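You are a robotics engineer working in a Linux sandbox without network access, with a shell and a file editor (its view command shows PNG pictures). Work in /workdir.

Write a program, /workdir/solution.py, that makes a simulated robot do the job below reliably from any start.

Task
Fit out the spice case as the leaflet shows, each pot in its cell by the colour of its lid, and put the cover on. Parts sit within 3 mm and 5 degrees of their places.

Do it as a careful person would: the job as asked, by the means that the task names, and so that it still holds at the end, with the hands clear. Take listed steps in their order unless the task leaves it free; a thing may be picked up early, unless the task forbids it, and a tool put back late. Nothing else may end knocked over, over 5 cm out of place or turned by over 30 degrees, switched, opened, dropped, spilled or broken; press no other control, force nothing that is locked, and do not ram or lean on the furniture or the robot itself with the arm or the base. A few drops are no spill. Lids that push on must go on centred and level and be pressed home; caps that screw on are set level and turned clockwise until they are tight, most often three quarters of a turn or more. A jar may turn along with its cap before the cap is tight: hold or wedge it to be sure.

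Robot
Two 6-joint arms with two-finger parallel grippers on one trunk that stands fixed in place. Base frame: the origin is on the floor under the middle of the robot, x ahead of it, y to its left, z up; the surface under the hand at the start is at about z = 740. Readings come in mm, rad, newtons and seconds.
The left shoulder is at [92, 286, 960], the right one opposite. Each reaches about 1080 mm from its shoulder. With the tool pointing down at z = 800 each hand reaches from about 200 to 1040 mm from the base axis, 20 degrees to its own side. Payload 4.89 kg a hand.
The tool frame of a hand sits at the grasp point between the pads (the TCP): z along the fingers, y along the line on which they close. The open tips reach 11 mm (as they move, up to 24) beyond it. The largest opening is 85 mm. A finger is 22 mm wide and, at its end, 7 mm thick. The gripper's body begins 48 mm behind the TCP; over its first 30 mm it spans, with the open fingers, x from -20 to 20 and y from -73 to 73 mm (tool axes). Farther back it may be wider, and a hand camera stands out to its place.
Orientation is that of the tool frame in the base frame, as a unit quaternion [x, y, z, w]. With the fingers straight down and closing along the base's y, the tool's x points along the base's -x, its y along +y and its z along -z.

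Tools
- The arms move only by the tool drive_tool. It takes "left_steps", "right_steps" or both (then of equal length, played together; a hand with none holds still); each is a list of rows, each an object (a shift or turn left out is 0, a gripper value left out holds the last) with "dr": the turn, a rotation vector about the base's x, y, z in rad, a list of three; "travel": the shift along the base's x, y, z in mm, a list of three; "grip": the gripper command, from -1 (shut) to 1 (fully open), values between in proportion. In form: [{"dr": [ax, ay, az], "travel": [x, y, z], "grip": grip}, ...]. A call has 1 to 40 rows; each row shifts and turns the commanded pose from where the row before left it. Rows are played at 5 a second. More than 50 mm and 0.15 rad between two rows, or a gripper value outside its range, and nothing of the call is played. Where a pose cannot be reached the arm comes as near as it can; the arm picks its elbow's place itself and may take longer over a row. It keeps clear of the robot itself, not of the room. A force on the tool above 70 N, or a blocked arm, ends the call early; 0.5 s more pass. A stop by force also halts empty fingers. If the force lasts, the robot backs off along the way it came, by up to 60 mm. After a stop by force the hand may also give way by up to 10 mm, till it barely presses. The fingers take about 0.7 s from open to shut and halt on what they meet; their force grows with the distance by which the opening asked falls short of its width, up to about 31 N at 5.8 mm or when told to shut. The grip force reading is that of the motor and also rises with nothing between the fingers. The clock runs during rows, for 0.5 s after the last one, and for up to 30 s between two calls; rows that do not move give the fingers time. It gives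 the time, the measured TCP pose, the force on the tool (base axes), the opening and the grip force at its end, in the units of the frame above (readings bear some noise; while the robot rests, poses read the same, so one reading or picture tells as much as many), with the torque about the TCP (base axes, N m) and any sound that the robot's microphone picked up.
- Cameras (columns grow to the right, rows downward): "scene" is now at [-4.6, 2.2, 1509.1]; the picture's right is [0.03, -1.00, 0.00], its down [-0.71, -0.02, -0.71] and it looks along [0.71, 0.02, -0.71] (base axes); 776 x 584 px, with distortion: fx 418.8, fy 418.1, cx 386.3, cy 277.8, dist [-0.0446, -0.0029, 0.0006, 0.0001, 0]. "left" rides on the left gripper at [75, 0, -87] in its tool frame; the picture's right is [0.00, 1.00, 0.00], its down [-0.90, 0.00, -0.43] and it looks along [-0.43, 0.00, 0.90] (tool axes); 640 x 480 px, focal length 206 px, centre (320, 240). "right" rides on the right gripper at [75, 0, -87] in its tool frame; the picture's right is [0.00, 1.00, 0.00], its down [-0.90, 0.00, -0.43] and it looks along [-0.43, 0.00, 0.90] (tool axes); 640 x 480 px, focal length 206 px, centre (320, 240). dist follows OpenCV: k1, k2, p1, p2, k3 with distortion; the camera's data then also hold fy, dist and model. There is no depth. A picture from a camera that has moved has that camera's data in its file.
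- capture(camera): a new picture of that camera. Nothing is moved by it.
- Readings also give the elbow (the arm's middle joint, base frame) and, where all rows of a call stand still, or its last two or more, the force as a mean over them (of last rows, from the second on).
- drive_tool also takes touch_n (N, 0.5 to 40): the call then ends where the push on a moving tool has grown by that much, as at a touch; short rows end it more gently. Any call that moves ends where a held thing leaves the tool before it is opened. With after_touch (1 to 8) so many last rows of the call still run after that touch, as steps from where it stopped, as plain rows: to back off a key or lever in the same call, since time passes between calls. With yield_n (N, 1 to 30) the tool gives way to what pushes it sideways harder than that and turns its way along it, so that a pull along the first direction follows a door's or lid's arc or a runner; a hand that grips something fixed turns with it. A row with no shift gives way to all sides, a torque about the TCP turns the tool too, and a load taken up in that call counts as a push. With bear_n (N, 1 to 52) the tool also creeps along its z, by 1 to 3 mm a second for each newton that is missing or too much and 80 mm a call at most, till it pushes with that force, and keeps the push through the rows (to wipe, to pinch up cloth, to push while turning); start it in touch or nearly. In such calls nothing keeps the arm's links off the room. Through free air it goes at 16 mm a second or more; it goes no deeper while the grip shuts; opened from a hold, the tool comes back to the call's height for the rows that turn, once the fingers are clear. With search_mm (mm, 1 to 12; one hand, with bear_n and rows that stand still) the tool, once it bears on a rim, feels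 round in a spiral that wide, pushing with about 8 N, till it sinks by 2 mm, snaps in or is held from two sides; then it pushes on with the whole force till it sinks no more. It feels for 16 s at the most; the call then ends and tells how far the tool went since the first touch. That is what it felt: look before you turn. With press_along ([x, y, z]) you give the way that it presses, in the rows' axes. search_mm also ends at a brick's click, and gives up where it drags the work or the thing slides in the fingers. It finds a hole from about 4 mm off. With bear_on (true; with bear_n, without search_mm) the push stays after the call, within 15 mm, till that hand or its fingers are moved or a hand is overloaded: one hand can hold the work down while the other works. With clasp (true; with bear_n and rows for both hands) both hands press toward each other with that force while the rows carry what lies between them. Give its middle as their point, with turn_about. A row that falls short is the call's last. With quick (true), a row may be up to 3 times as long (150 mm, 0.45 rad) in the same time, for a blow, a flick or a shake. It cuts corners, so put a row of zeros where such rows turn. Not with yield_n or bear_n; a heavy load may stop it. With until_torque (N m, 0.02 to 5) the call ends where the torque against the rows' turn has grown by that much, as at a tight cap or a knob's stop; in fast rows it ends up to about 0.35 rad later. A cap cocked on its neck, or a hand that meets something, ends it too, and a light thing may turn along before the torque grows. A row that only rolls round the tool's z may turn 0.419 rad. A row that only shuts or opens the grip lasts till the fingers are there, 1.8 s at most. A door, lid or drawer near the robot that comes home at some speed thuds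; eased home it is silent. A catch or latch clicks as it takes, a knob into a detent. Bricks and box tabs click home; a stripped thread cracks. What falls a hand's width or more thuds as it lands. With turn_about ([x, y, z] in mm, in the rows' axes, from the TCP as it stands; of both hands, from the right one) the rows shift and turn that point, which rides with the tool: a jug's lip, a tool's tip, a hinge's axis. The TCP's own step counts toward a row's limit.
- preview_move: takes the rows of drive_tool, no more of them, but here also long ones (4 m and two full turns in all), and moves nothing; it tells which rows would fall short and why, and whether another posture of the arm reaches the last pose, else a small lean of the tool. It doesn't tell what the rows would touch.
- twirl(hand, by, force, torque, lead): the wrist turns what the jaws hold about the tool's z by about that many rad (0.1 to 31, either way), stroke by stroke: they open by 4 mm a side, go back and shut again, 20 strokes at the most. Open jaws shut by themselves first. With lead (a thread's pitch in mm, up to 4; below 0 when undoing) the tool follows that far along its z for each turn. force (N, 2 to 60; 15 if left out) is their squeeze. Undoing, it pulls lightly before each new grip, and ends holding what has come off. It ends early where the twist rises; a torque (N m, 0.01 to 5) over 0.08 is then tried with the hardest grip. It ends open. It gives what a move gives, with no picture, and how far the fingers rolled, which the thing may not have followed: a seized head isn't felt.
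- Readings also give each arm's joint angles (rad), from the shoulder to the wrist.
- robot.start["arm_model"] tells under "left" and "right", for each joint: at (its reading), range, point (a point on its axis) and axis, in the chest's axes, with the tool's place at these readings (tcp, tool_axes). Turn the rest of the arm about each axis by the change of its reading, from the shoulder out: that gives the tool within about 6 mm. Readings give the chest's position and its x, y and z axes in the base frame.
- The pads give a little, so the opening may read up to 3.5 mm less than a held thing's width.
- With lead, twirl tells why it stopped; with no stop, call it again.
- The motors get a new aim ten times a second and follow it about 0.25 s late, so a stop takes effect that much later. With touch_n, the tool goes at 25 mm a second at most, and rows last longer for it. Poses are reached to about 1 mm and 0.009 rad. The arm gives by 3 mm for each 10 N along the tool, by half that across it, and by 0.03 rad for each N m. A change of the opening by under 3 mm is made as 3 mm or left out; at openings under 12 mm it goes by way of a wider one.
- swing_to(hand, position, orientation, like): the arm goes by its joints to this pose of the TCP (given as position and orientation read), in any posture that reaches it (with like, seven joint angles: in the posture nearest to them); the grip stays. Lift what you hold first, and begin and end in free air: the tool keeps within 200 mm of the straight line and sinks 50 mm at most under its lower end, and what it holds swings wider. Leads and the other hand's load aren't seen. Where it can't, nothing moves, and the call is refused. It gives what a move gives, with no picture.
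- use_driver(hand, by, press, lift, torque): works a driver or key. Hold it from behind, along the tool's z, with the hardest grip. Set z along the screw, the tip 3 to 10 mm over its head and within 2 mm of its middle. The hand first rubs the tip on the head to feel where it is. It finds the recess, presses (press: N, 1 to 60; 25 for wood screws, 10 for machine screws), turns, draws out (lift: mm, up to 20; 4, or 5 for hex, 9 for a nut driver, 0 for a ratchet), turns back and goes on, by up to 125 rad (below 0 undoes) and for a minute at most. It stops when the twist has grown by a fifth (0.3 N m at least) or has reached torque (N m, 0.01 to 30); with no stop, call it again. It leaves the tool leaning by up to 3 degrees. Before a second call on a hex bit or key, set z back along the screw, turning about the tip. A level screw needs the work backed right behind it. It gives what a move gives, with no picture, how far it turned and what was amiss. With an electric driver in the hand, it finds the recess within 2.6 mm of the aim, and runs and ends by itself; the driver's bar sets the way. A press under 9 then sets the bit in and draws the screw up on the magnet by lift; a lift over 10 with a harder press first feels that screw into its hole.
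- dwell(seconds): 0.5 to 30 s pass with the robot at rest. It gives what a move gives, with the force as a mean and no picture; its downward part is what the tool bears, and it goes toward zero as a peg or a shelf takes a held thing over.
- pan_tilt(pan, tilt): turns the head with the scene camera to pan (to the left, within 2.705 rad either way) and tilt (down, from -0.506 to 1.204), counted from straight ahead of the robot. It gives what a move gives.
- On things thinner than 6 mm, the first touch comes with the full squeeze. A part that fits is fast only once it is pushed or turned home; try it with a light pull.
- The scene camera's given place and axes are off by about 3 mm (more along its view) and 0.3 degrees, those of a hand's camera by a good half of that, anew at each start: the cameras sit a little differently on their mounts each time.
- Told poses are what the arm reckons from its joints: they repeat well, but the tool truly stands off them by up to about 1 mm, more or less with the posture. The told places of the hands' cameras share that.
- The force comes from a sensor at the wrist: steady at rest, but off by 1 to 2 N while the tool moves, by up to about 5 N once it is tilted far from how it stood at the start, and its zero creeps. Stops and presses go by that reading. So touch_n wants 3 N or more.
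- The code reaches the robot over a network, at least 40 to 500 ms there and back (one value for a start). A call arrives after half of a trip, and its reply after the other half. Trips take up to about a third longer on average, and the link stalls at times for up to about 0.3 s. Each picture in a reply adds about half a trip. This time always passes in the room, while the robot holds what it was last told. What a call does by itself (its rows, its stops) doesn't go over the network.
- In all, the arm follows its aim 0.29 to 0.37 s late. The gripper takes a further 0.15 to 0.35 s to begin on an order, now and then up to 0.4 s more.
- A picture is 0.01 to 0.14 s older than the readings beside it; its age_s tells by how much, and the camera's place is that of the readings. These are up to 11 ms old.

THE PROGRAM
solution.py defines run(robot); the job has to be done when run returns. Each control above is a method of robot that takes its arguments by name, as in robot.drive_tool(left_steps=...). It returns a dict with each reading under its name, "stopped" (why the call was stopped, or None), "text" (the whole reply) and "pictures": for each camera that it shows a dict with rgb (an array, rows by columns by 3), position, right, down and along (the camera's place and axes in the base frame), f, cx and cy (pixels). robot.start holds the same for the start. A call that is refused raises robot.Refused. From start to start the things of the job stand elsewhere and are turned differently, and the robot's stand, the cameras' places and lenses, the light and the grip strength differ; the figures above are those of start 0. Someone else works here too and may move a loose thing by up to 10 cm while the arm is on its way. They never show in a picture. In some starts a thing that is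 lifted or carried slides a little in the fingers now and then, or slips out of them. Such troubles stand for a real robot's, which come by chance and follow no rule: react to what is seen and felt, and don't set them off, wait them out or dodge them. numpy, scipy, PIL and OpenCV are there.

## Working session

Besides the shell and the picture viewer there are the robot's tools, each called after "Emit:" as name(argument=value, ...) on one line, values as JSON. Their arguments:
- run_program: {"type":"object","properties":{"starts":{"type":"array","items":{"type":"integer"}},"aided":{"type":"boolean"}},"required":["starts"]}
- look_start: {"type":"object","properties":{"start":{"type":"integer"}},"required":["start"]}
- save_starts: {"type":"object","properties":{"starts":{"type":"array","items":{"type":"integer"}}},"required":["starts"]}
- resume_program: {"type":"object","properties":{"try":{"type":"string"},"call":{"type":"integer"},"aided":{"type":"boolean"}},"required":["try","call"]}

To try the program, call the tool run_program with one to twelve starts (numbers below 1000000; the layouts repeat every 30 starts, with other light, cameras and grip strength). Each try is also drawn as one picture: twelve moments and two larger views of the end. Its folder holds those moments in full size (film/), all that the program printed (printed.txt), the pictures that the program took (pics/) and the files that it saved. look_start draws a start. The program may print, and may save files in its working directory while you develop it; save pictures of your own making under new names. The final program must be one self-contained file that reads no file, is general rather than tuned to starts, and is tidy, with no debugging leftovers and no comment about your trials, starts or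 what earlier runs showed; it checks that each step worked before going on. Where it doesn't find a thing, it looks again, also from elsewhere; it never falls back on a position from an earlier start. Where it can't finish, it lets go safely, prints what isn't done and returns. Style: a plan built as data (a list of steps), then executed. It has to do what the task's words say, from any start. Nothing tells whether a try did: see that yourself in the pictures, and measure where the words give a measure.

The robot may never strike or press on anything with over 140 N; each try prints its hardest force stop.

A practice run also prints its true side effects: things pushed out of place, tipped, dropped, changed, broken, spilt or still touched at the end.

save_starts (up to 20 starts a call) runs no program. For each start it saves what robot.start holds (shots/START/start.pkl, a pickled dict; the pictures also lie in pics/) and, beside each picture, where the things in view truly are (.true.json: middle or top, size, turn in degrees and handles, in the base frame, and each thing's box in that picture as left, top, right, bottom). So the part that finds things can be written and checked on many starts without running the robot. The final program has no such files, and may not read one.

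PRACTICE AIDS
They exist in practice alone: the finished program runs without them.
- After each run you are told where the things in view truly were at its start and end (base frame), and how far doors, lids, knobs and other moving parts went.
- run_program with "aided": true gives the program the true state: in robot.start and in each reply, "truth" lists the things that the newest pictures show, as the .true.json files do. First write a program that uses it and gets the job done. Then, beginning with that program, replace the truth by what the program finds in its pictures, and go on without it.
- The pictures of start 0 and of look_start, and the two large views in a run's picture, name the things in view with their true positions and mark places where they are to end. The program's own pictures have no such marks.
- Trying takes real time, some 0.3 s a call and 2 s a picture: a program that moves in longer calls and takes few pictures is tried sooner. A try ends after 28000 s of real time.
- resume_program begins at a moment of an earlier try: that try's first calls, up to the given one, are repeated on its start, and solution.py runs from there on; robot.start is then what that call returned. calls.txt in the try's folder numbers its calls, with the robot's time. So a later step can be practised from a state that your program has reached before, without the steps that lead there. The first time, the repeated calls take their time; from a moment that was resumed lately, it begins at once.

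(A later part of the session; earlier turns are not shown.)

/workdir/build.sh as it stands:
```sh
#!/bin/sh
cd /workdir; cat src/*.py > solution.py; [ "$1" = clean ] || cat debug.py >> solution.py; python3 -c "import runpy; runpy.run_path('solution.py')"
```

View /tmp/m.png

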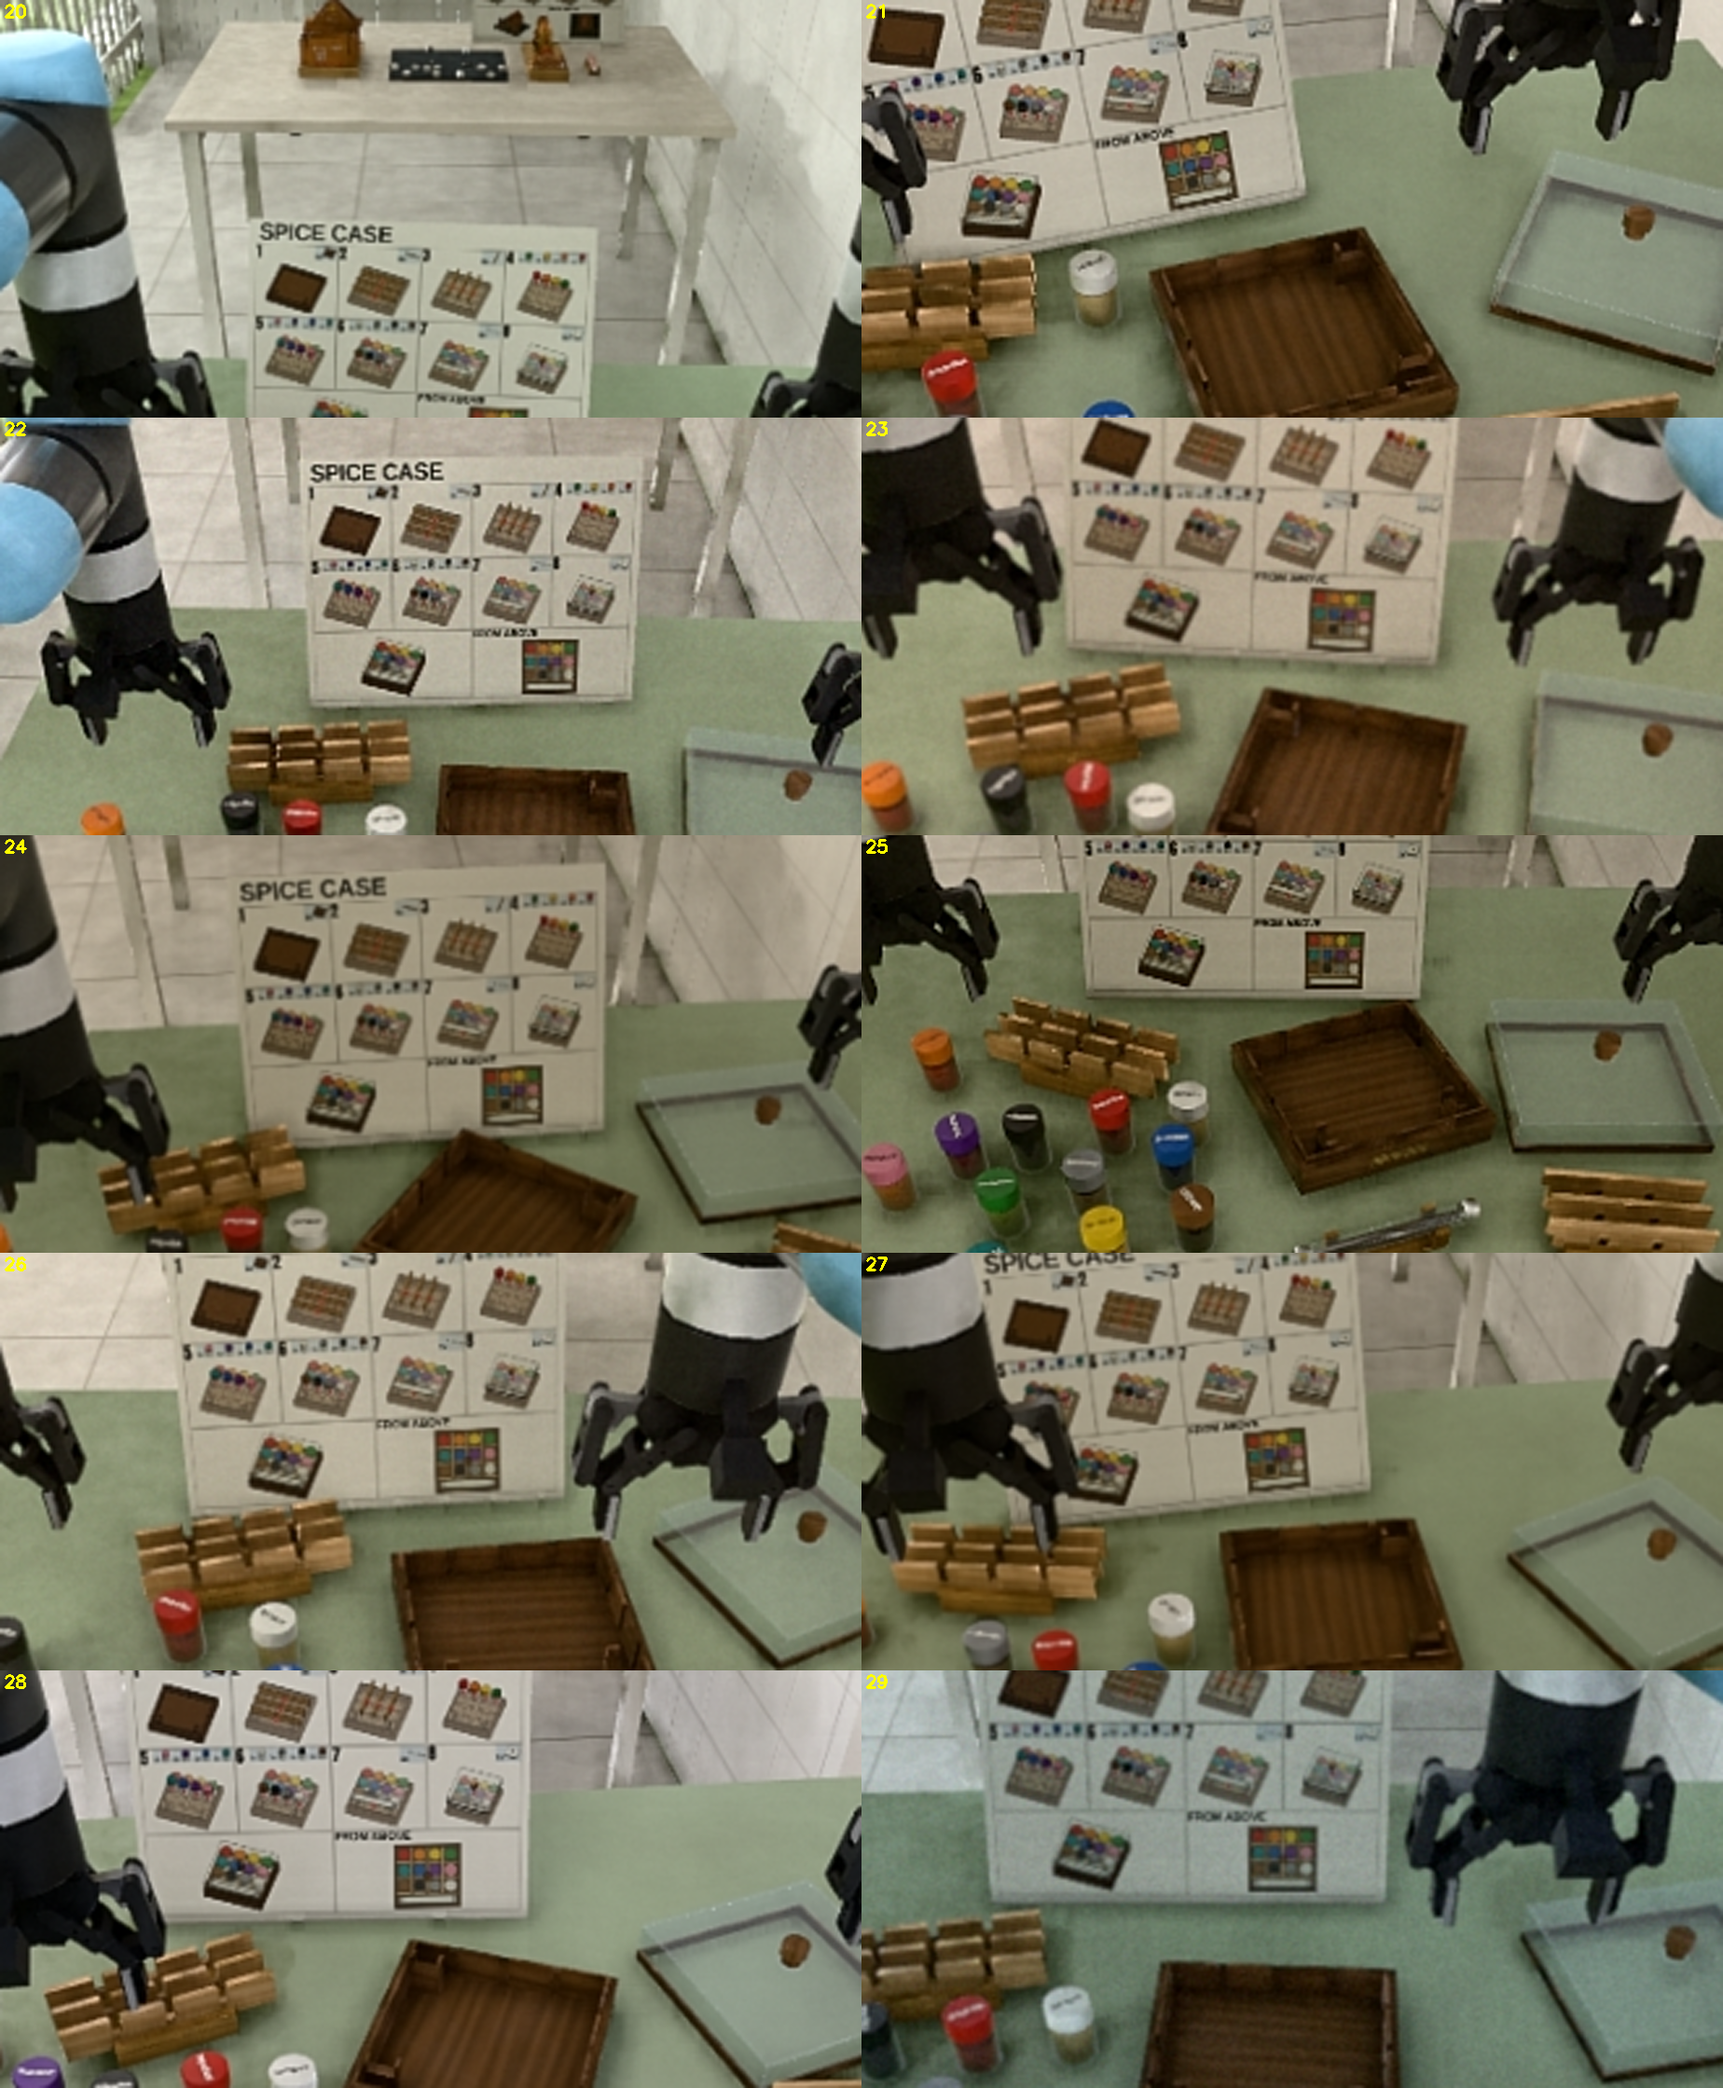

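Emit:
run_program(starts=[50,51,52,53,54,55,56,57,58,59])

```text
start 50: the program ran to its end; ended at 951 s after 480 calls; force stops 0; side effects: none; picture: runs/044_start50/film.png
truly, at the start (base frame, mm): spice case middle [823.0, -52.0, 766.0], turned -3.0 degrees; long divider middle [831.0, 230.0, 776.0], turned -98.0 degrees; long divider middle [863.0, 226.0, 776.0], turned -98.0 degrees; long divider middle [894.0, 221.0, 776.0], turned -98.0 degrees; short divider middle [564.0, -342.0, 776.0], turned -96.0 degrees; short divider middle [596.0, -346.0, 776.0], turned -96.0 degrees; short divider middle [628.0, -349.0, 776.0], turned -96.0 degrees; paprika pot middle [759.0, 202.0, 773.0], turned -20.0 degrees; saffron pot middle [759.0, 478.0, 773.0], turned -174.0 degrees; turmeric pot middle [577.0, 206.0, 773.0], turned -100.0 degrees; cardamom pot middle [563.0, 385.0, 773.0], turned 73.0 degrees; fennel pot middle [600.0, 297.0, 773.0], turned -118.0 degrees; juniper pot middle [607.0, 53.0, 773.0], turned 157.0 degrees; sumac pot middle [742.0, 359.0, 773.0], turned -21.0 degrees; mace pot middle [685.0, 468.0, 773.0], turned 24.0 degrees; clove pot middle [562.0, 131.0, 773.0], turned -28.0 degrees
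truly, at the end (base frame, mm): spice case middle [823.0, -52.0, 766.0], turned -3.0 degrees; long divider middle [826.0, -4.0, 766.0], turned 177.0 degrees; long divider middle [823.0, -57.0, 766.0], turned 177.0 degrees; long divider middle [820.0, -110.0, 766.0], turned 177.0 degrees; short divider middle [771.0, -30.0, 766.0], turned 87.0 degrees; short divider middle [825.0, -33.0, 766.0], turned 87.0 degrees; short divider middle [878.0, -36.0, 766.0], turned 87.0 degrees; paprika pot middle [748.0, 25.0, 781.0], turned -68.0 degrees; saffron pot middle [801.0, 23.0, 781.0], turned 123.0 degrees; turmeric pot middle [854.0, 20.0, 781.0], turned -133.0 degrees; cardamom pot middle [907.0, 18.0, 781.0], turned 10.0 degrees; fennel pot middle [746.0, -28.0, 781.0], turned -165.0 degrees; juniper pot middle [798.0, -29.0, 781.0], turned 169.0 degrees; sumac pot middle [852.0, -32.0, 781.0], turned -69.0 degrees; mace pot middle [904.0, -35.0, 781.0], turned 6.0 degrees; clove pot middle [742.0, -80.0, 781.0], turned -61.0 degrees
The case is fitted out and covered.

start 51: the program ran to its end; ended at 991 s after 458 calls; force stops 0; side effects: none; picture: runs/044_start51/film.png
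truly, at the start (base frame, mm): spice case middle [733.0, -187.0, 766.0], turned 7.0 degrees; long divider middle [797.0, 149.0, 776.0], turned -93.0 degrees; long divider middle [829.0, 147.0, 776.0], turned -93.0 degrees; long divider middle [861.0, 145.0, 776.0], turned -93.0 degrees; short divider middle [510.0, -396.0, 776.0], turned -91.0 degrees; short divider middle [542.0, -396.0, 776.0], turned -91.0 degrees; short divider middle [574.0, -397.0, 776.0], turned -91.0 degrees; paprika pot middle [709.0, 116.0, 773.0], turned -73.0 degrees; saffron pot middle [725.0, 319.0, 773.0], turned 109.0 degrees; turmeric pot middle [558.0, 65.0, 773.0], turned 90.0 degrees; cardamom pot middle [515.0, 243.0, 773.0], turned 26.0 degrees; fennel pot middle [550.0, 169.0, 773.0], turned -39.0 degrees; juniper pot middle [625.0, -10.0, 773.0], turned -95.0 degrees; sumac pot middle [622.0, 181.0, 773.0], turned -80.0 degrees; mace pot middle [643.0, 324.0, 773.0], turned 12.0 degrees; clove pot middle [544.0, -7.0, 773.0], turned -113.0 degrees
truly, at the end (base frame, mm): spice case middle [733.0, -187.0, 766.0], turned 7.0 degrees; long divider middle [728.0, -140.0, 766.0], turned 7.0 degrees; long divider middle [734.0, -193.0, 766.0], turned 7.0 degrees; long divider middle [740.0, -245.0, 766.0], turned -173.0 degrees; short divider middle [679.0, -175.0, 766.0], turned 97.0 degrees; short divider middle [731.0, -168.0, 766.0], turned 97.0 degrees; short divider middle [784.0, -163.0, 766.0], turned 97.0 degrees; paprika pot middle [646.0, -123.0, 781.0], turned -97.0 degrees; saffron pot middle [698.0, -117.0, 781.0], turned 70.0 degrees; turmeric pot middle [751.0, -111.0, 781.0], turned 81.0 degrees; cardamom pot middle [804.0, -104.0, 781.0], turned 33.0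 degrees; fennel pot middle [652.0, -177.0, 781.0], turned -63.0 degrees; juniper pot middle [705.0, -170.0, 781.0], turned -103.0 degrees; sumac pot middle [758.0, -163.0, 781.0], turned -73.0 degrees; mace pot middle [810.0, -157.0, 781.0], turned -27.0 degrees; clove pot middle [658.0, -229.0, 781.0], turned -121.0 degrees
The case is fitted out and covered.

start 52: the program ran to its end; ended at 1049 s after 484 calls; force stops 0; side effects: none; picture: runs/044_start52/film.png
truly, at the start (base frame, mm): spice case middle [694.0, -104.0, 766.0], turned -1.0 degrees; long divider middle [789.0, 140.0, 776.0], turned -84.0 degrees; long divider middle [821.0, 143.0, 776.0], turned -84.0 degrees; long divider middle [852.0, 147.0, 776.0], turned -84.0 degrees; short divider middle [522.0, -390.0, 776.0], turned -75.0 degrees; short divider middle [553.0, -382.0, 776.0], turned -75.0 degrees; short divider middle [584.0, -373.0, 776.0], turned -75.0 degrees; paprika pot middle [693.0, 148.0, 773.0], turned -94.0 degrees; saffron pot middle [682.0, 362.0, 773.0], turned 46.0 degrees; turmeric pot middle [547.0, 197.0, 773.0], turned 84.0 degrees; cardamom pot middle [531.0, 416.0, 773.0], turned -80.0 degrees; fennel pot middle [539.0, 276.0, 773.0], turned 115.0 degrees; juniper pot middle [618.0, 86.0, 773.0], turned -156.0 degrees; sumac pot middle [610.0, 220.0, 773.0], turned -93.0 degrees; mace pot middle [601.0, 367.0, 773.0], turned 39.0 degrees; clove pot middle [511.0, 49.0, 773.0], turned -147.0 degrees
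truly, at the end (base frame, mm): spice case middle [693.0, -104.0, 766.0], turned -1.0 degrees; long divider middle [695.0, -56.0, 766.0], turned -1.0 degrees; long divider middle [693.0, -109.0, 766.0], turned -1.0 degrees; long divider middle [692.0, -162.0, 766.0], turned -2.0 degrees; short divider middle [641.0, -83.0, 766.0], turned 88.0 degrees; short divider middle [694.0, -85.0, 766.0], turned 88.0 degrees; short divider middle [747.0, -86.0, 766.0], turned 89.0 degrees; paprika pot middle [616.0, -28.0, 781.0], turned -131.0 degrees; saffron pot middle [669.0, -29.0, 781.0], turned 0.0 degrees; turmeric pot middle [722.0, -31.0, 781.0], turned 53.0 degrees; cardamom pot middle [775.0, -32.0, 781.0], turned -142.0 degrees; fennel pot middle [615.0, -81.0, 781.0], turned 68.0 degrees; juniper pot middle [668.0, -82.0, 781.0], turned -143.0 degrees; sumac pot middle [721.0, -84.0, 781.0], turned -125.0 degrees; mace pot middle [773.0, -85.0, 781.0], turned -22.0 degrees; clove pot middle [613.0, -134.0, 781.0], turned -163.0 degrees
Trouble with the red pot: the fingers did not get hold of it.
The case is fitted out and covered.

start 53: the program ran to its end; ended at 929 s after 483 calls; force stops 0; side effects: none; picture: runs/044_start53/film.png
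truly, at the start (base frame, mm): spice case middle [678.0, -92.0, 766.0], turned 163.0 degrees; long divider middle [749.0, 170.0, 776.0], turned -76.0 degrees; long divider middle [780.0, 178.0, 776.0], turned -76.0 degrees; long divider middle [811.0, 186.0, 776.0], turned -76.0 degrees; short divider middle [462.0, -414.0, 776.0], turned -93.0 degrees; short divider middle [494.0, -416.0, 776.0], turned -93.0 degrees; short divider middle [526.0, -418.0, 776.0], turned -93.0 degrees; paprika pot middle [661.0, 148.0, 773.0], turned 176.0 degrees; saffron pot middle [667.0, 344.0, 773.0], turned 137.0 degrees; turmeric pot middle [467.0, 160.0, 773.0], turned -108.0 degrees; cardamom pot middle [557.0, 376.0, 773.0], turned -150.0 degrees; fennel pot middle [485.0, 283.0, 773.0], turned -100.0 degrees; juniper pot middle [561.0, 87.0, 773.0], turned -93.0 degrees; sumac pot middle [570.0, 235.0, 773.0], turned -90.0 degrees; mace pot middle [567.0, 294.0, 773.0], turned -9.0 degrees; clove pot middle [475.0, 95.0, 773.0], turned -89.0 degrees
truly, at the end (base frame, mm): spice case middle [678.0, -92.0, 766.0], turned 163.0 degrees; long divider middle [664.0, -138.0, 766.0], turned -17.0 degrees; long divider middle [680.0, -87.0, 766.0], turned -17.0 degrees; long divider middle [695.0, -36.0, 766.0], turned -17.0 degrees; short divider middle [723.0, -126.0, 766.0], turned -107.0 degrees; short divider middle [673.0, -110.0, 766.0], turned -107.0 degrees; short divider middle [622.0, -95.0, 766.0], turned -107.0 degrees; paprika pot middle [733.0, -187.0, 781.0], turned 173.0 degrees; saffron pot middle [682.0, -172.0, 781.0], turned 73.0 degrees; turmeric pot middle [630.0, -155.0, 781.0], turned -141.0 degrees; cardamom pot middle [581.0, -140.0, 781.0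], turned 133.0 degrees; fennel pot middle [747.0, -136.0, 781.0], turned -117.0 degrees; juniper pot middle [697.0, -120.0, 781.0], turned -110.0 degrees; sumac pot middle [647.0, -104.0, 781.0], turned -122.0 degrees; mace pot middle [596.0, -88.0, 781.0], turned -26.0 degrees; clove pot middle [764.0, -84.0, 781.0], turned -106.0 degrees
The case is fitted out and covered.

start 54: the program ran to its end; ended at 894 s after 442 calls; force stops 0; side effects: none; picture: runs/044_start54/film.png
truly, at the start (base frame, mm): spice case middle [737.0, -161.0, 766.0], turned -36.0 degrees; long divider middle [799.0, 144.0, 776.0], turned -74.0 degrees; long divider middle [830.0, 153.0, 776.0], turned -74.0 degrees; long divider middle [861.0, 162.0, 776.0], turned -74.0 degrees; short divider middle [596.0, -481.0, 776.0], turned -118.0 degrees; short divider middle [624.0, -497.0, 776.0], turned -118.0 degrees; short divider middle [652.0, -512.0, 776.0], turned -118.0 degrees; paprika pot middle [727.0, 104.0, 773.0], turned -99.0 degrees; saffron pot middle [729.0, 360.0, 773.0], turned 45.0 degrees; turmeric pot middle [553.0, 69.0, 773.0], turned -166.0 degrees; cardamom pot middle [561.0, 270.0, 773.0], turned -83.0 degrees; fennel pot middle [540.0, 193.0, 773.0], turned -82.0 degrees; juniper pot middle [619.0, 42.0, 773.0], turned -95.0 degrees; sumac pot middle [627.0, 185.0, 773.0], turned -84.0 degrees; mace pot middle [621.0, 307.0, 773.0], turned 4.0 degrees; clove pot middle [533.0, -4.0, 773.0], turned 111.0 degrees
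truly, at the end (base frame, mm): spice case middle [737.0, -161.0, 766.0], turned -36.0 degrees; long divider middle [765.0, -122.0, 766.0], turned -36.0 degrees; long divider middle [734.0, -165.0, 766.0], turned -36.0 degrees; long divider middle [702.0, -208.0, 766.0], turned -36.0 degrees; short divider middle [706.0, -114.0, 766.0], turned 54.0 degrees; short divider middle [748.0, -145.0, 766.0], turned 54.0 degrees; short divider middle [791.0, -177.0, 766.0], turned 54.0 degrees; paprika pot middle [717.0, -54.0, 781.0], turned -136.0 degrees; saffron pot middle [761.0, -86.0, 781.0], turned 53.0 degrees; turmeric pot middle [802.0, -117.0, 781.0], turned 173.0 degrees; cardamom pot middle [844.0, -149.0, 781.0], turned -120.0 degrees; fennel pot middle [685.0, -97.0, 781.0], turned -118.0 degrees; juniper pot middle [728.0, -128.0, 781.0], turned -116.0 degrees; sumac pot middle [770.0, -160.0, 781.0], turned -120.0 degrees; mace pot middle [813.0, -190.0, 781.0], turned -32.0 degrees; clove pot middle [654.0, -140.0, 781.0], turned 90.0 degrees
The case is fitted out and covered.

start 55: the program ran to its end; ended at 1064 s after 510 calls; force stops 0; side effects: none; picture: runs/044_start55/film.png
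truly, at the start (base frame, mm): spice case middle [794.0, -120.0, 766.0], turned -70.0 degrees; long divider middle [828.0, 206.0, 776.0], turned -112.0 degrees; long divider middle [857.0, 194.0, 776.0], turned -112.0 degrees; long divider middle [887.0, 182.0, 776.0], turned -112.0 degrees; short divider middle [560.0, -365.0, 776.0], turned -97.0 degrees; short divider middle [592.0, -369.0, 776.0], turned -97.0 degrees; short divider middle [624.0, -373.0, 776.0], turned -97.0 degrees; paprika pot middle [731.0, 150.0, 773.0], turned -62.0 degrees; saffron pot middle [838.0, 358.0, 773.0], turned 129.0 degrees; turmeric pot middle [567.0, 143.0, 773.0], turned -74.0 degrees; cardamom pot middle [620.0, 252.0, 773.0], turned -83.0 degrees; fennel pot middle [527.0, 247.0, 773.0], turned 120.0 degrees; juniper pot middle [677.0, 81.0, 773.0], turned -88.0 degrees; sumac pot middle [700.0, 305.0, 773.0], turned -156.0 degrees; mace pot middle [657.0, 373.0, 773.0], turned 94.0 degrees; clove pot middle [594.0, 59.0, 773.0], turned -146.0 degrees
truly, at the end (base frame, mm): spice case middle [794.0, -120.0, 766.0], turned -70.0 degrees; long divider middle [839.0, -104.0, 766.0], turned 110.0 degrees; long divider middle [789.0, -121.0, 766.0], turned 110.0 degrees; long divider middle [739.0, -140.0, 766.0], turned 110.0 degrees; short divider middle [794.0, -64.0, 766.0], turned 20.0 degrees; short divider middle [812.0, -113.0, 766.0], turned 20.0 degrees; short divider middle [830.0, -163.0, 766.0], turned 20.0 degrees; paprika pot middle [837.0, -20.0, 781.0], turned -117.0 degrees; saffron pot middle [854.0, -70.0, 781.0], turned 104.0 degrees; turmeric pot middle [873.0, -119.0, 781.0], turned -144.0 degrees; cardamom pot middle [891.0, -169.0, 781.0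], turned -153.0 degrees; fennel pot middle [788.0, -38.0, 781.0], turned 94.0 degrees; juniper pot middle [805.0, -88.0, 781.0], turned -143.0 degrees; sumac pot middle [822.0, -138.0, 781.0], turned -151.0 degrees; mace pot middle [842.0, -187.0, 781.0], turned -5.0 degrees; clove pot middle [738.0, -56.0, 781.0], turned -157.0 degrees
The case is fitted out and covered.

start 56: the program ran to its end; ended at 789 s after 252 calls; force stops 0; side effects: none; picture: runs/044_start56/film.png
truly, at the start (base frame, mm): spice case middle [741.0, -95.0, 766.0], turned -82.0 degrees; long divider middle [806.0, 175.0, 776.0], turned -74.0 degrees; long divider middle [837.0, 183.0, 776.0], turned -74.0 degrees; long divider middle [868.0, 192.0, 776.0], turned -74.0 degrees; short divider middle [510.0, -345.0, 776.0], turned -93.0 degrees; short divider middle [541.0, -347.0, 776.0], turned -93.0 degrees; short divider middle [573.0, -349.0, 776.0], turned -93.0 degrees; paprika pot middle [722.0, 231.0, 773.0], turned -117.0 degrees; saffron pot middle [621.0, 484.0, 773.0], turned 79.0 degrees; turmeric pot middle [506.0, 217.0, 773.0], turned 170.0 degrees; cardamom pot middle [523.0, 365.0, 773.0], turned 116.0 degrees; fennel pot middle [527.0, 295.0, 773.0], turned -94.0 degrees; juniper pot middle [627.0, 120.0, 773.0], turned 175.0 degrees; sumac pot middle [609.0, 269.0, 773.0], turned -94.0 degrees; mace pot middle [600.0, 386.0, 773.0], turned 137.0 degrees; clove pot middle [541.0, 117.0, 773.0], turned -19.0 degrees
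truly, at the end (base frame, mm): spice case middle [741.0, -95.0, 766.0], turned -82.0 degrees; long divider middle [756.0, 164.0, 753.0], turned -92.0 degrees; long divider middle [837.0, 183.0, 776.0], turned -74.0 degrees; long divider middle [868.0, 192.0, 776.0], turned -74.0 degrees; short divider middle [510.0, -345.0, 776.0], turned -93.0 degrees; short divider middle [541.0, -347.0, 776.0], turned -93.0 degrees; short divider middle [573.0, -349.0, 776.0], turned -93.0 degrees; paprika pot middle [721.0, 231.0, 773.0], turned -116.0 degrees; saffron pot middle [621.0, 484.0, 773.0], turned 79.0 degrees; turmeric pot middle [506.0, 217.0, 773.0], turned 170.0 degrees; cardamom pot middle [523.0, 365.0, 773.0], turned 116.0 degrees; fennel pot middle [527.0, 295.0, 773.0], turned -94.0 degrees; juniper pot middle [627.0, 120.0, 773.0], turned 175.0 degrees; sumac pot middle [609.0, 269.0, 773.0], turned -94.0 degrees; mace pot middle [600.0, 386.0, 773.0], turned 137.0 degrees; clove pot middle [541.0, 117.0, 773.0], turned -19.0 degrees
Trouble with the long divider: the long divider slipped out of the fingers.
Trouble with the long divider: the long divider lies where the fingers cannot get at it.
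Trouble with the long divider: the long divider lies where the fingers cannot get at it.
Trouble with the long divider: the long divider lies where the fingers cannot get at it.
Trouble with the long divider: the long divider lies where the fingers cannot get at it.
Trouble with the long divider: the long divider lies where the fingers cannot get at it.
Trouble with the long divider: the long divider lies where the fingers cannot get at it.
Trouble with the long divider: the long divider lies where the fingers cannot get at it.
Trouble with the long divider: the long divider lies where the fingers cannot get at it.
Trouble with the long divider: the long divider lies where the fingers cannot get at it.
Not done: long divider, long divider, long divider, short divider, short divider, short divider, red pot, orange pot, yellow pot, green pot, teal pot, blue pot, purple pot, pink pot, brown pot, black pot, grey pot, white pot, tube, cover

start 57: the program ran to its end; ended at 1765 s after 793 calls; force stops 0; side effects: none; picture: runs/044_start57/film.png
truly, at the start (base frame, mm): spice case middle [805.0, -167.0, 766.0], turned 0.0 degrees; long divider middle [868.0, 180.0, 776.0], turned -100.0 degrees; long divider middle [900.0, 174.0, 776.0], turned -100.0 degrees; long divider middle [931.0, 169.0, 776.0], turned -100.0 degrees; short divider middle [567.0, -463.0, 776.0], turned -84.0 degrees; short divider middle [598.0, -460.0, 776.0], turned -84.0 degrees; short divider middle [630.0, -456.0, 776.0], turned -84.0 degrees; paprika pot middle [732.0, 111.0, 773.0], turned -91.0 degrees; saffron pot middle [826.0, 326.0, 773.0], turned 170.0 degrees; turmeric pot middle [588.0, 96.0, 773.0], turned -88.0 degrees; cardamom pot middle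 [667.0, 415.0, 773.0], turned -59.0 degrees; fennel pot middle [590.0, 267.0, 773.0], turned -151.0 degrees; juniper pot middle [680.0, 29.0, 773.0], turned -128.0 degrees; sumac pot middle [605.0, 164.0, 773.0], turned -82.0 degrees; mace pot middle [750.0, 334.0, 773.0], turned -118.0 degrees; clove pot middle [597.0, -37.0, 773.0], turned -155.0 degrees
truly, at the end (base frame, mm): spice case middle [805.0, -167.0, 766.0], turned 0.0 degrees; long divider middle [805.0, -119.0, 766.0], turned -180.0 degrees; long divider middle [805.0, -172.0, 766.0], turned 180.0 degrees; long divider middle [805.0, -226.0, 766.0], turned 180.0 degrees; short divider middle [752.0, -148.0, 766.0], turned 90.0 degrees; short divider middle [805.0, -148.0, 766.0], turned 90.0 degrees; short divider middle [858.0, -148.0, 766.0], turned 90.0 degrees; paprika pot middle [726.0, -93.0, 781.0], turned -76.0 degrees; saffron pot middle [779.0, -93.0, 781.0], turned 125.0 degrees; turmeric pot middle [832.0, -93.0, 781.0], turned -73.0 degrees; cardamom pot middle [885.0, -92.0, 781.0], turned -74.0 degrees; fennel pot middle [725.0, -146.0, 781.0], turned 163.0 degrees; juniper pot middle [779.0, -145.0, 781.0], turned -108.0 degrees; sumac pot middle [832.0, -146.0, 781.0], turned -67.0 degrees; mace pot middle [884.0, -146.0, 781.0], turned -129.0 degrees; clove pot middle [725.0, -198.0, 781.0], turned -144.0 degrees
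Trouble with the long divider: the long divider slipped out of the fingers.
Trouble with the long divider: the long divider slipped out of the fingers.
Trouble with the blue pot: the blue pot slipped out of the fingers.
Trouble with the pink pot: the fingers did not get hold of it.
Trouble with the tube: the fingers met something on their way.
Trouble with the tube: the fingers met something on their way.
The case is fitted out and covered.

start 58: the program ran to its end; ended at 899 s after 465 calls; force stops 0; side effects: none; picture: runs/044_start58/film.png
truly, at the start (base frame, mm): spice case middle [726.0, -161.0, 766.0], turned 158.0 degrees; long divider middle [784.0, 136.0, 776.0], turned -71.0 degrees; long divider middle [814.0, 147.0, 776.0], turned -71.0 degrees; long divider middle [844.0, 157.0, 776.0], turned -71.0 degrees; short divider middle [548.0, -479.0, 776.0], turned -94.0 degrees; short divider middle [580.0, -481.0, 776.0], turned -94.0 degrees; short divider middle [612.0, -484.0, 776.0], turned -94.0 degrees; paprika pot middle [680.0, 98.0, 773.0], turned 15.0 degrees; saffron pot middle [767.0, 320.0, 773.0], turned -86.0 degrees; turmeric pot middle [516.0, 81.0, 773.0], turned 116.0 degrees; cardamom pot middle [536.0, 326.0, 773.0], turned -147.0 degrees; fennel pot middle [535.0, 212.0, 773.0], turned 12.0 degrees; juniper pot middle [603.0, 35.0, 773.0], turned -84.0 degrees; sumac pot middle [689.0, 246.0, 773.0], turned -101.0 degrees; mace pot middle [633.0, 318.0, 773.0], turned -147.0 degrees; clove pot middle [514.0, 9.0, 773.0], turned -163.0 degrees
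truly, at the end (base frame, mm): spice case middle [727.0, -161.0, 766.0], turned 158.0 degrees; long divider middle [709.0, -205.0, 766.0], turned -22.0 degrees; long divider middle [728.0, -156.0, 766.0], turned -22.0 degrees; long divider middle [749.0, -107.0, 766.0], turned -22.0 degrees; short divider middle [769.0, -199.0, 766.0], turned -112.0 degrees; short divider middle [719.0, -179.0, 766.0], turned -112.0 degrees; short divider middle [670.0, -159.0, 766.0], turned -112.0 degrees; paprika pot middle [772.0, -260.0, 781.0], turned 8.0 degrees; saffron pot middle [723.0, -240.0, 781.0], turned -153.0 degrees; turmeric pot middle [674.0, -220.0, 781.0], turned 109.0 degrees; cardamom pot middle [625.0, -199.0, 781.0], turned -168.0 degrees; fennel pot middle [792.0, -211.0, 781.0], turned -10.0 degrees; juniper pot middle [743.0, -191.0, 781.0], turned -91.0 degrees; sumac pot middle [694.0, -172.0, 781.0], turned -167.0 degrees; mace pot middle [644.0, -152.0, 781.0], turned 145.0 degrees; clove pot middle [813.0, -161.0, 781.0], turned -170.0 degrees
The case is fitted out and covered.

start 59: the program ran to its end; ended at 996 s after 492 calls; force stops 0; side effects: none; picture: runs/044_start59/film.png
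truly, at the start (base frame, mm): spice case middle [710.0, -21.0, 766.0], turned -94.0 degrees; long divider middle [805.0, 300.0, 776.0], turned -81.0 degrees; long divider middle [837.0, 305.0, 776.0], turned -81.0 degrees; long divider middle [868.0, 310.0, 776.0], turned -81.0 degrees; short divider middle [525.0, -294.0, 776.0], turned -78.0 degrees; short divider middle [556.0, -287.0, 776.0], turned -78.0 degrees; short divider middle [587.0, -281.0, 776.0], turned -78.0 degrees; paprika pot middle [729.0, 251.0, 773.0], turned -61.0 degrees; saffron pot middle [753.0, 522.0, 773.0], turned 151.0 degrees; turmeric pot middle [532.0, 270.0, 773.0], turned 87.0 degrees; cardamom pot middle [526.0, 413.0, 773.0], turned -12.0 degrees; fennel pot middle [558.0, 337.0, 773.0], turned -78.0 degrees; juniper pot middle [610.0, 171.0, 773.0], turned -66.0 degrees; sumac pot middle [623.0, 347.0, 773.0], turned -86.0 degrees; mace pot middle [709.0, 418.0, 773.0], turned 55.0 degrees; clove pot middle [528.0, 164.0, 773.0], turned -48.0 degrees
truly, at the end (base frame, mm): spice case middle [710.0, -21.0, 766.0], turned -94.0 degrees; long divider middle [758.0, -25.0, 766.0], turned -94.0 degrees; long divider middle [705.0, -21.0, 766.0], turned -94.0 degrees; long divider middle [652.0, -16.0, 766.0], turned -94.0 degrees; short divider middle [733.0, 30.0, 766.0], turned -4.0 degrees; short divider middle [729.0, -22.0, 766.0], turned -4.0 degrees; short divider middle [726.0, -75.0, 766.0], turned -4.0 degrees; paprika pot middle [791.0, 53.0, 781.0], turned -110.0 degrees; saffron pot middle [787.0, 0.0, 781.0], turned 86.0 degrees; turmeric pot middle [782.0, -53.0, 781.0], turned 82.0 degrees; cardamom pot middle [778.0, -106.0, 781.0], turned -77.0 degrees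; fennel pot middle [738.0, 56.0, 781.0], turned -128.0 degrees; juniper pot middle [734.0, 5.0, 781.0], turned -75.0 degrees; sumac pot middle [731.0, -49.0, 781.0], turned -135.0 degrees; mace pot middle [726.0, -102.0, 781.0], turned -9.0 degrees; clove pot middle [684.0, 60.0, 781.0], turned -53.0 degrees
The case is fitted out and covered.
```

```bash
cd /workdir; cp solution.py clean_v2.py; cat mont.py mk.py; cat debug.py; python3 - <<'E'
import cv2,glob,numpy as np
fs=sorted(glob.glob('runs/044_start56/pics/*.png'),key=lambda s:int(s.split('/')[-1][:3]))
n=lambda f:int(f.split('/')[-1][:3])
print([f.split('/')[-1] for f in fs if 'scene' in f])
fs=[f for f in fs if 50<=n(f)<=60 or 77<=n(f)<=90]
ims=[]
for f in fs[:9]:
    im=cv2.imread(f); cv2.putText(im,f.split('/')[-1],(4,18),0,0.6,(0,255,255),2); ims.append(cv2.resize(im,(640,480)))
while len(ims)%3: ims.append(ims[0]*0)
cv2.imwrite('/tmp/m.png',np.vstack([np.hstack(ims[i:i+3]) for i in range(0,len(ims),3)]))
E
```

```text
import sys,cv2,numpy as np,glob
# usage: mont.py out cols scale rot files...
out,cols,sc,rot=sys.argv[1],int(sys.argv[2]),float(sys.argv[3]),int(sys.argv[4])
ims=[]
for f in sys.argv[5:]:
    im=cv2.imread(f)
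    if rot: im=im[::-1,::-1]
    im=cv2.resize(im,(int(640*sc),int(480*sc)),interpolation=cv2.INTER_CUBIC if sc>1 else cv2.INTER_AREA)
    cv2.putText(im,f.split('/')[-1],(3,14),0,0.5,(0,0,255),1); ims.append(im)
while len(ims)%cols: ims.append(ims[0]*0)
cv2.imwrite(out,np.vstack([np.hstack(ims[i:i+cols]) for i in range(0,len(ims),cols)]))
"""mk.py [test SEED ONLY] [resume run:start call] -> solution.py"""
import sys,os,pickle,base64,util,inspect
os.system('./build.sh'); a=sys.argv[1:]; out=''
if 'test' in a:
    i=a.index('test'); out+=open('test.py').read()+'_SEED=%s; _ONLY=%r\n'%(a[i+1],[x for x in a[i+2].split(',') if x!='all'])
if 'short' in a:
    out+='''
_ai=Arm.__init__
def _ai2(s,*a):
    _ai(s,*a); s.length-=%s
Arm.__init__=_ai2
'''%a[a.index('short')+1]
if 'resume' in a:
    D=[]
    for x in a[a.index('resume')+1:]:
        r,c=x.rsplit(':',1); R=util.Run(r); c=int(c); D.append((R.L[c][2]['left_position']+R.L[c][2]['right_position'],R.L[0][2],R.L[c+1][3]))
    out+='\nimport base64,types\n_D=_pk.loads(base64.b64decode(%r))\n_MORE=%s\n'%(base64.b64encode(pickle.dumps(D)),a[a.index('steps')+1] if 'steps' in a else 99)+inspect.getsource(util.put_state)+'''
_ri=_Rec.__init__
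def _ri2(s,r):
    global _ST
    _,_S0,_ST=min(_D,key=lambda d:norm(np.subtract(d[0],list(r.start['left_position'])+list(r.start['right_position']))))
    class X: pass
    x=X(); x.start={**_S0,**r.start,'pictures':_S0['pictures']}; x.Refused=r.Refused; _ri(s,x); s.r=r
_Rec.__init__=_ri2
_bi=Bench.__init__
def _bi2(s,*a):
    _bi(s,*a); put_state(types.SimpleNamespace(table_top=table_top),s,_ST); _S['bench']=s; _S['n0']=sum(p.fitted for p in s.parts)
    if '_T' in globals(): _T['done']|={id(p) for p in s.parts if p.pose is None or p.is_stray}
Bench.__init__=_bi2; Bench.find_case=lambda s,shift:None
_st2=Bench.see_through
Bench.see_through=lambda s,step: sum(p.fitted for p in s.parts)<_S['n0']+_MORE and _st2(s,step)
'''
open('solution.py','a').write(out)


# ======== development logging, not part of the program
import pickle as _pk, time as _tm
np.set_printoptions(precision=2, suppress=True, linewidth=200)
def _p(T):
    if T is None: return 'None'
    e=Rotation.from_matrix(T[:3,:3]).as_euler('ZYX',degrees=True)
    return '(%.2f %.2f %.2f | %.2f %.1f %.1f)'%(*T[:3,3],*e)
_S={'n':0,'pic':0,'clock':0,'log':[],'sup':0}
def _log(*a): print('[c%d p%d t%.0f]'%(_S['n'],_S['pic'],_S['clock']),*a,flush=True)
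def _state(b):
    ts=[b.case]+b.parts
    return dict(things=[(None if t.pose is None else t.pose.copy(),t.fitted,t.inspected) for t in ts],stray=[t.is_stray for t in ts],last=[t.last_seen for t in ts],
        arms=[(a.mount.copy(),ts.index(a.held) if a.held else None,a.grip,a.aim,a.first_grip) for a in b.arms],
        table=b.table and (b.table.pose[:2,3],*(2*b.table.shape.solids[0].half[:2]),yaw_of(b.table.pose)),head=b.head_mount.copy())
class _Rec:
    def __init__(s,r): s.r=r; s.start=r.start; s.Refused=r.Refused; _S['log'].append(('start',{},s.strip(r.start)))
    def strip(s,d):
        d=dict(d); d['pictures']={k:{a:b for a,b in v.items() if a!='rgb'} for k,v in d['pictures'].items()}; return d
    def __getattr__(s,n):
        def f(**kw):
            st=_state(_S['bench']) if 'bench' in _S else None
            r=getattr(s.r,n)(**kw); _S['n']+=1; _S['pic']+=len(r['pictures']); _S['clock']=r.get('clock',_S['clock'])
            _S['log'].append((n,kw,s.strip(r),st))
            extra=[l for l in r['text'].split('\n') if not l.startswith(('left','right','chest','head','clock','taken')) and 'as was asked' not in l]
            if extra: _log('TEXT',extra)
            for t in (r.get('truth') or []) if n=='capture' else []:
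                c=np.array(t.get('centre',t.get('middle',[0,0,0]))); k=_S.setdefault('tr',{}).setdefault(t['name'],[])
                b=_S.get('bench')
                mine=[x for x in (b.things if b else []) if x.shape.kind.split()[-1] in t['name']]
                if any(norm((apply(x.pose,(0,0,t['size'][2]/2))-c))<4 for x in mine) and k: continue
                if not any(norm(c-o)<4 for o in k):
                    if k and ('divider' not in t['name'] or len(k)>2): _log('      TRUTH',t['name'],c,t.get('yaw'),'tilt',t.get('tilt'))
                    k.append(c)
            return r
        return f
def _wrap(owner,name,show):
    g=owner if isinstance(owner,dict) else None
    if not (name in g if g else hasattr(owner,name)): return
    f=g[name] if g else getattr(owner,name)
    def w(*a,**k):
        gen=show(*a,**k); next(gen)
        try: r=f(*a,**k)
        except Trouble as e:
            _log('  !',name,e,'sup %.2f'%_S['sup']); raise
        try: gen.send(r)
        except StopIteration: pass
        return r
    if g: g[name]=w
    else: setattr(owner,name,w)
def _on(owner):
    def d(f): _wrap(owner,f.__name__[1:],f)
    return d
@_on(globals())
def _fit(views,thing,*a,**k):
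    r=yield; _S['sup']=r; _S['fitted']=thing.pose
    if 'hook' in _S: _S['hook'](views,thing,r)
@_on(globals())
def _sightings(*a,**k):
    r=yield; _S['merit']=[round(float(m),2) for m,_ in r]
    if len(a[0])>4: _S.setdefault('sv',{})[a[1]]=_S['merit']
@_on(globals())
def _slot_darkness(v,p):
    r=yield; _log('slots %.3f yaw %.0f sup %.2f'%(r,yaw_of(p),_S['sup']))
@_on(globals())
def _evidence(v,d,rv,o):
    r=yield; _log('  evidence','flip' if rv[0].is_stray else 'step','%.2f'%r)
@_on(Bench)
def _drag(s,arm,hand,shift):
    _log('TEXT drag',arm.side,_p(hand),shift); yield
@_on(Bench)
def _find_case(s,*a):
    _S['bench']=s
    yield; _log('case',_p(s.case.pose),'table',_p(s.table.pose),s.table.shape.solids[0].half[:2],'mounts',[(a.mount*[1,1,1,1e3,1e3,1e3]) for a in s.arms],s.head_mount[:3])
@_on(Bench)
def _survey(s,*a):
    t=_tm.process_time(); yield; _log('survey cpu %.1f'%(_tm.process_time()-t))
    for p in s.parts:
        if not p.fitted: _log('   ','FALLEN'*p.is_stray,p.name,_p(p.pose),_S.get('sv',{}).get(p.shape))
@_on(Bench)
def _carry_out(s,step):
    _log('STEP',step.part,_p(step.place)); yield
@_on(Bench)
def _confirm(s,v,t):
    b=t.pose; yield; _log('  confirm',t.name,_p(t.pose),'moved',_p(inv(b)@t.pose),_S['merit'])
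@_on(Bench)
def _pick_up(s,t,c):
    _log('  pick',c.arm.side,'cost %.1f'%c.cost,_p(c.pick),c.turn,c.seating); r=yield; _log('  picked',r,c.arm.opening,c.arm.readings[c.arm.side+'_grip_force'])
@_on(Bench)
def _measure_held(s,arm,*a):
    b=arm.grip; L=[]; _S['hook']=lambda v,t,r: L.append(r); yield; del _S['hook']; _log('  held change',_p(inv(b)@arm.grip),'sup %.2f %.2f'%(L[0],max(L)),arm.opening,'at',_p(arm.held.pose))
@_on(Bench)
def _track_case(s,*a):
    b=s.case.pose; r=yield; _log('  case change',_p(inv(b)@s.case.pose),'sup %.2f'%_S['sup'],r)
@_on(Bench)
def _line_up(s,arm,t):
    n=_S['n']; yield; _log('  lined',_S['n']-n,_p(inv(t)@arm.held.pose),arm.force,arm.moment)
@_on(Bench)
def _lower(s,arm,g,*a,**k):
    r=yield; _log('  lowered',a,_p(inv(g)@arm.held.pose),arm.force@g[:3,:3],arm.moment@g[:3,:3])
@_on(Bench)
def _feel_in(s,arm,g):
    n=_S['n']; f,m=arm.force,arm.moment; r=yield
    if _S['n']>n: _log('  felt',sum(x[0]!='capture' for x in _S['log'][n+1:]),r,_S.pop('sw',''),_p(inv(g)@arm.held.pose),' '.join('%.1f/%.2f'%((np.array(x[2][arm.side+'_wrist_force'])-f)[2],(np.array(x[2][arm.side+'_moment'])-m)@g[:3,1]) for x in _S['log'][n+1:] if x[0]!='capture'))
@_on(Bench)
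def _set_down(s,arm,spot):
    _log('  set down',_p(spot)); yield
@_on(Bench)
def _check_seat(s,v,t,place):
    n=_S['n']; r=yield; _log('  seat',t.name,r,_p(inv(s.case.pose@place)@_S['fitted']),'sup %.2f'%_S['sup'],'looks',(_S['n']-n+1)//2)
@_on(Bench)
def _measure_swing(s,arm):
    r=yield; _S['sw']=_S.get('sw','')+'<%+.1f>'%r
@_on(Bench)
def _square_up(s,arm,l):
    b=arm.grip; yield; _log('  squared',_p(inv(b)@arm.grip))
@_on(Bench)
def _strays(s,v,part,centre,*a):
    r=yield; _log('STRAYS' if len(v)==3 else 'strays',part.name,centre[:2,3].round(),' '.join('%.2f %s'%(m,_p(t.pose@t.shape.standing)) for m,t in r[:1]),[round(float(m),2) for m,_ in r[1:5]])
@_on(Bench)
def _hand_over(s,g):
    _log('TEXT hand over'); yield
_run=run
def run(robot):
    t=_tm.time()
    try: _run(_Rec(robot))
    finally:
        _pk.dump(_S['log'],open('calls.pkl','wb')); _log('END real %.0f cpu %.0f'%(_tm.time()-t,_tm.process_time())); print(' '*3000)
@_on(Bench)
def _draw_case(s,arm,hand,shift):
    _log('TEXT draw',arm.side,_p(hand),shift); yield; _log('TEXT drawn',_p(s.case.pose))
['000_scene.png', '004_scene.png', '031_scene.png', '050_scene.png', '083_scene.png', '116_scene.png', '141_scene.png', '166_scene.png', '191_scene.png', '215_scene.png', '239_scene.png', '263_scene.png', '286_scene.png']
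```

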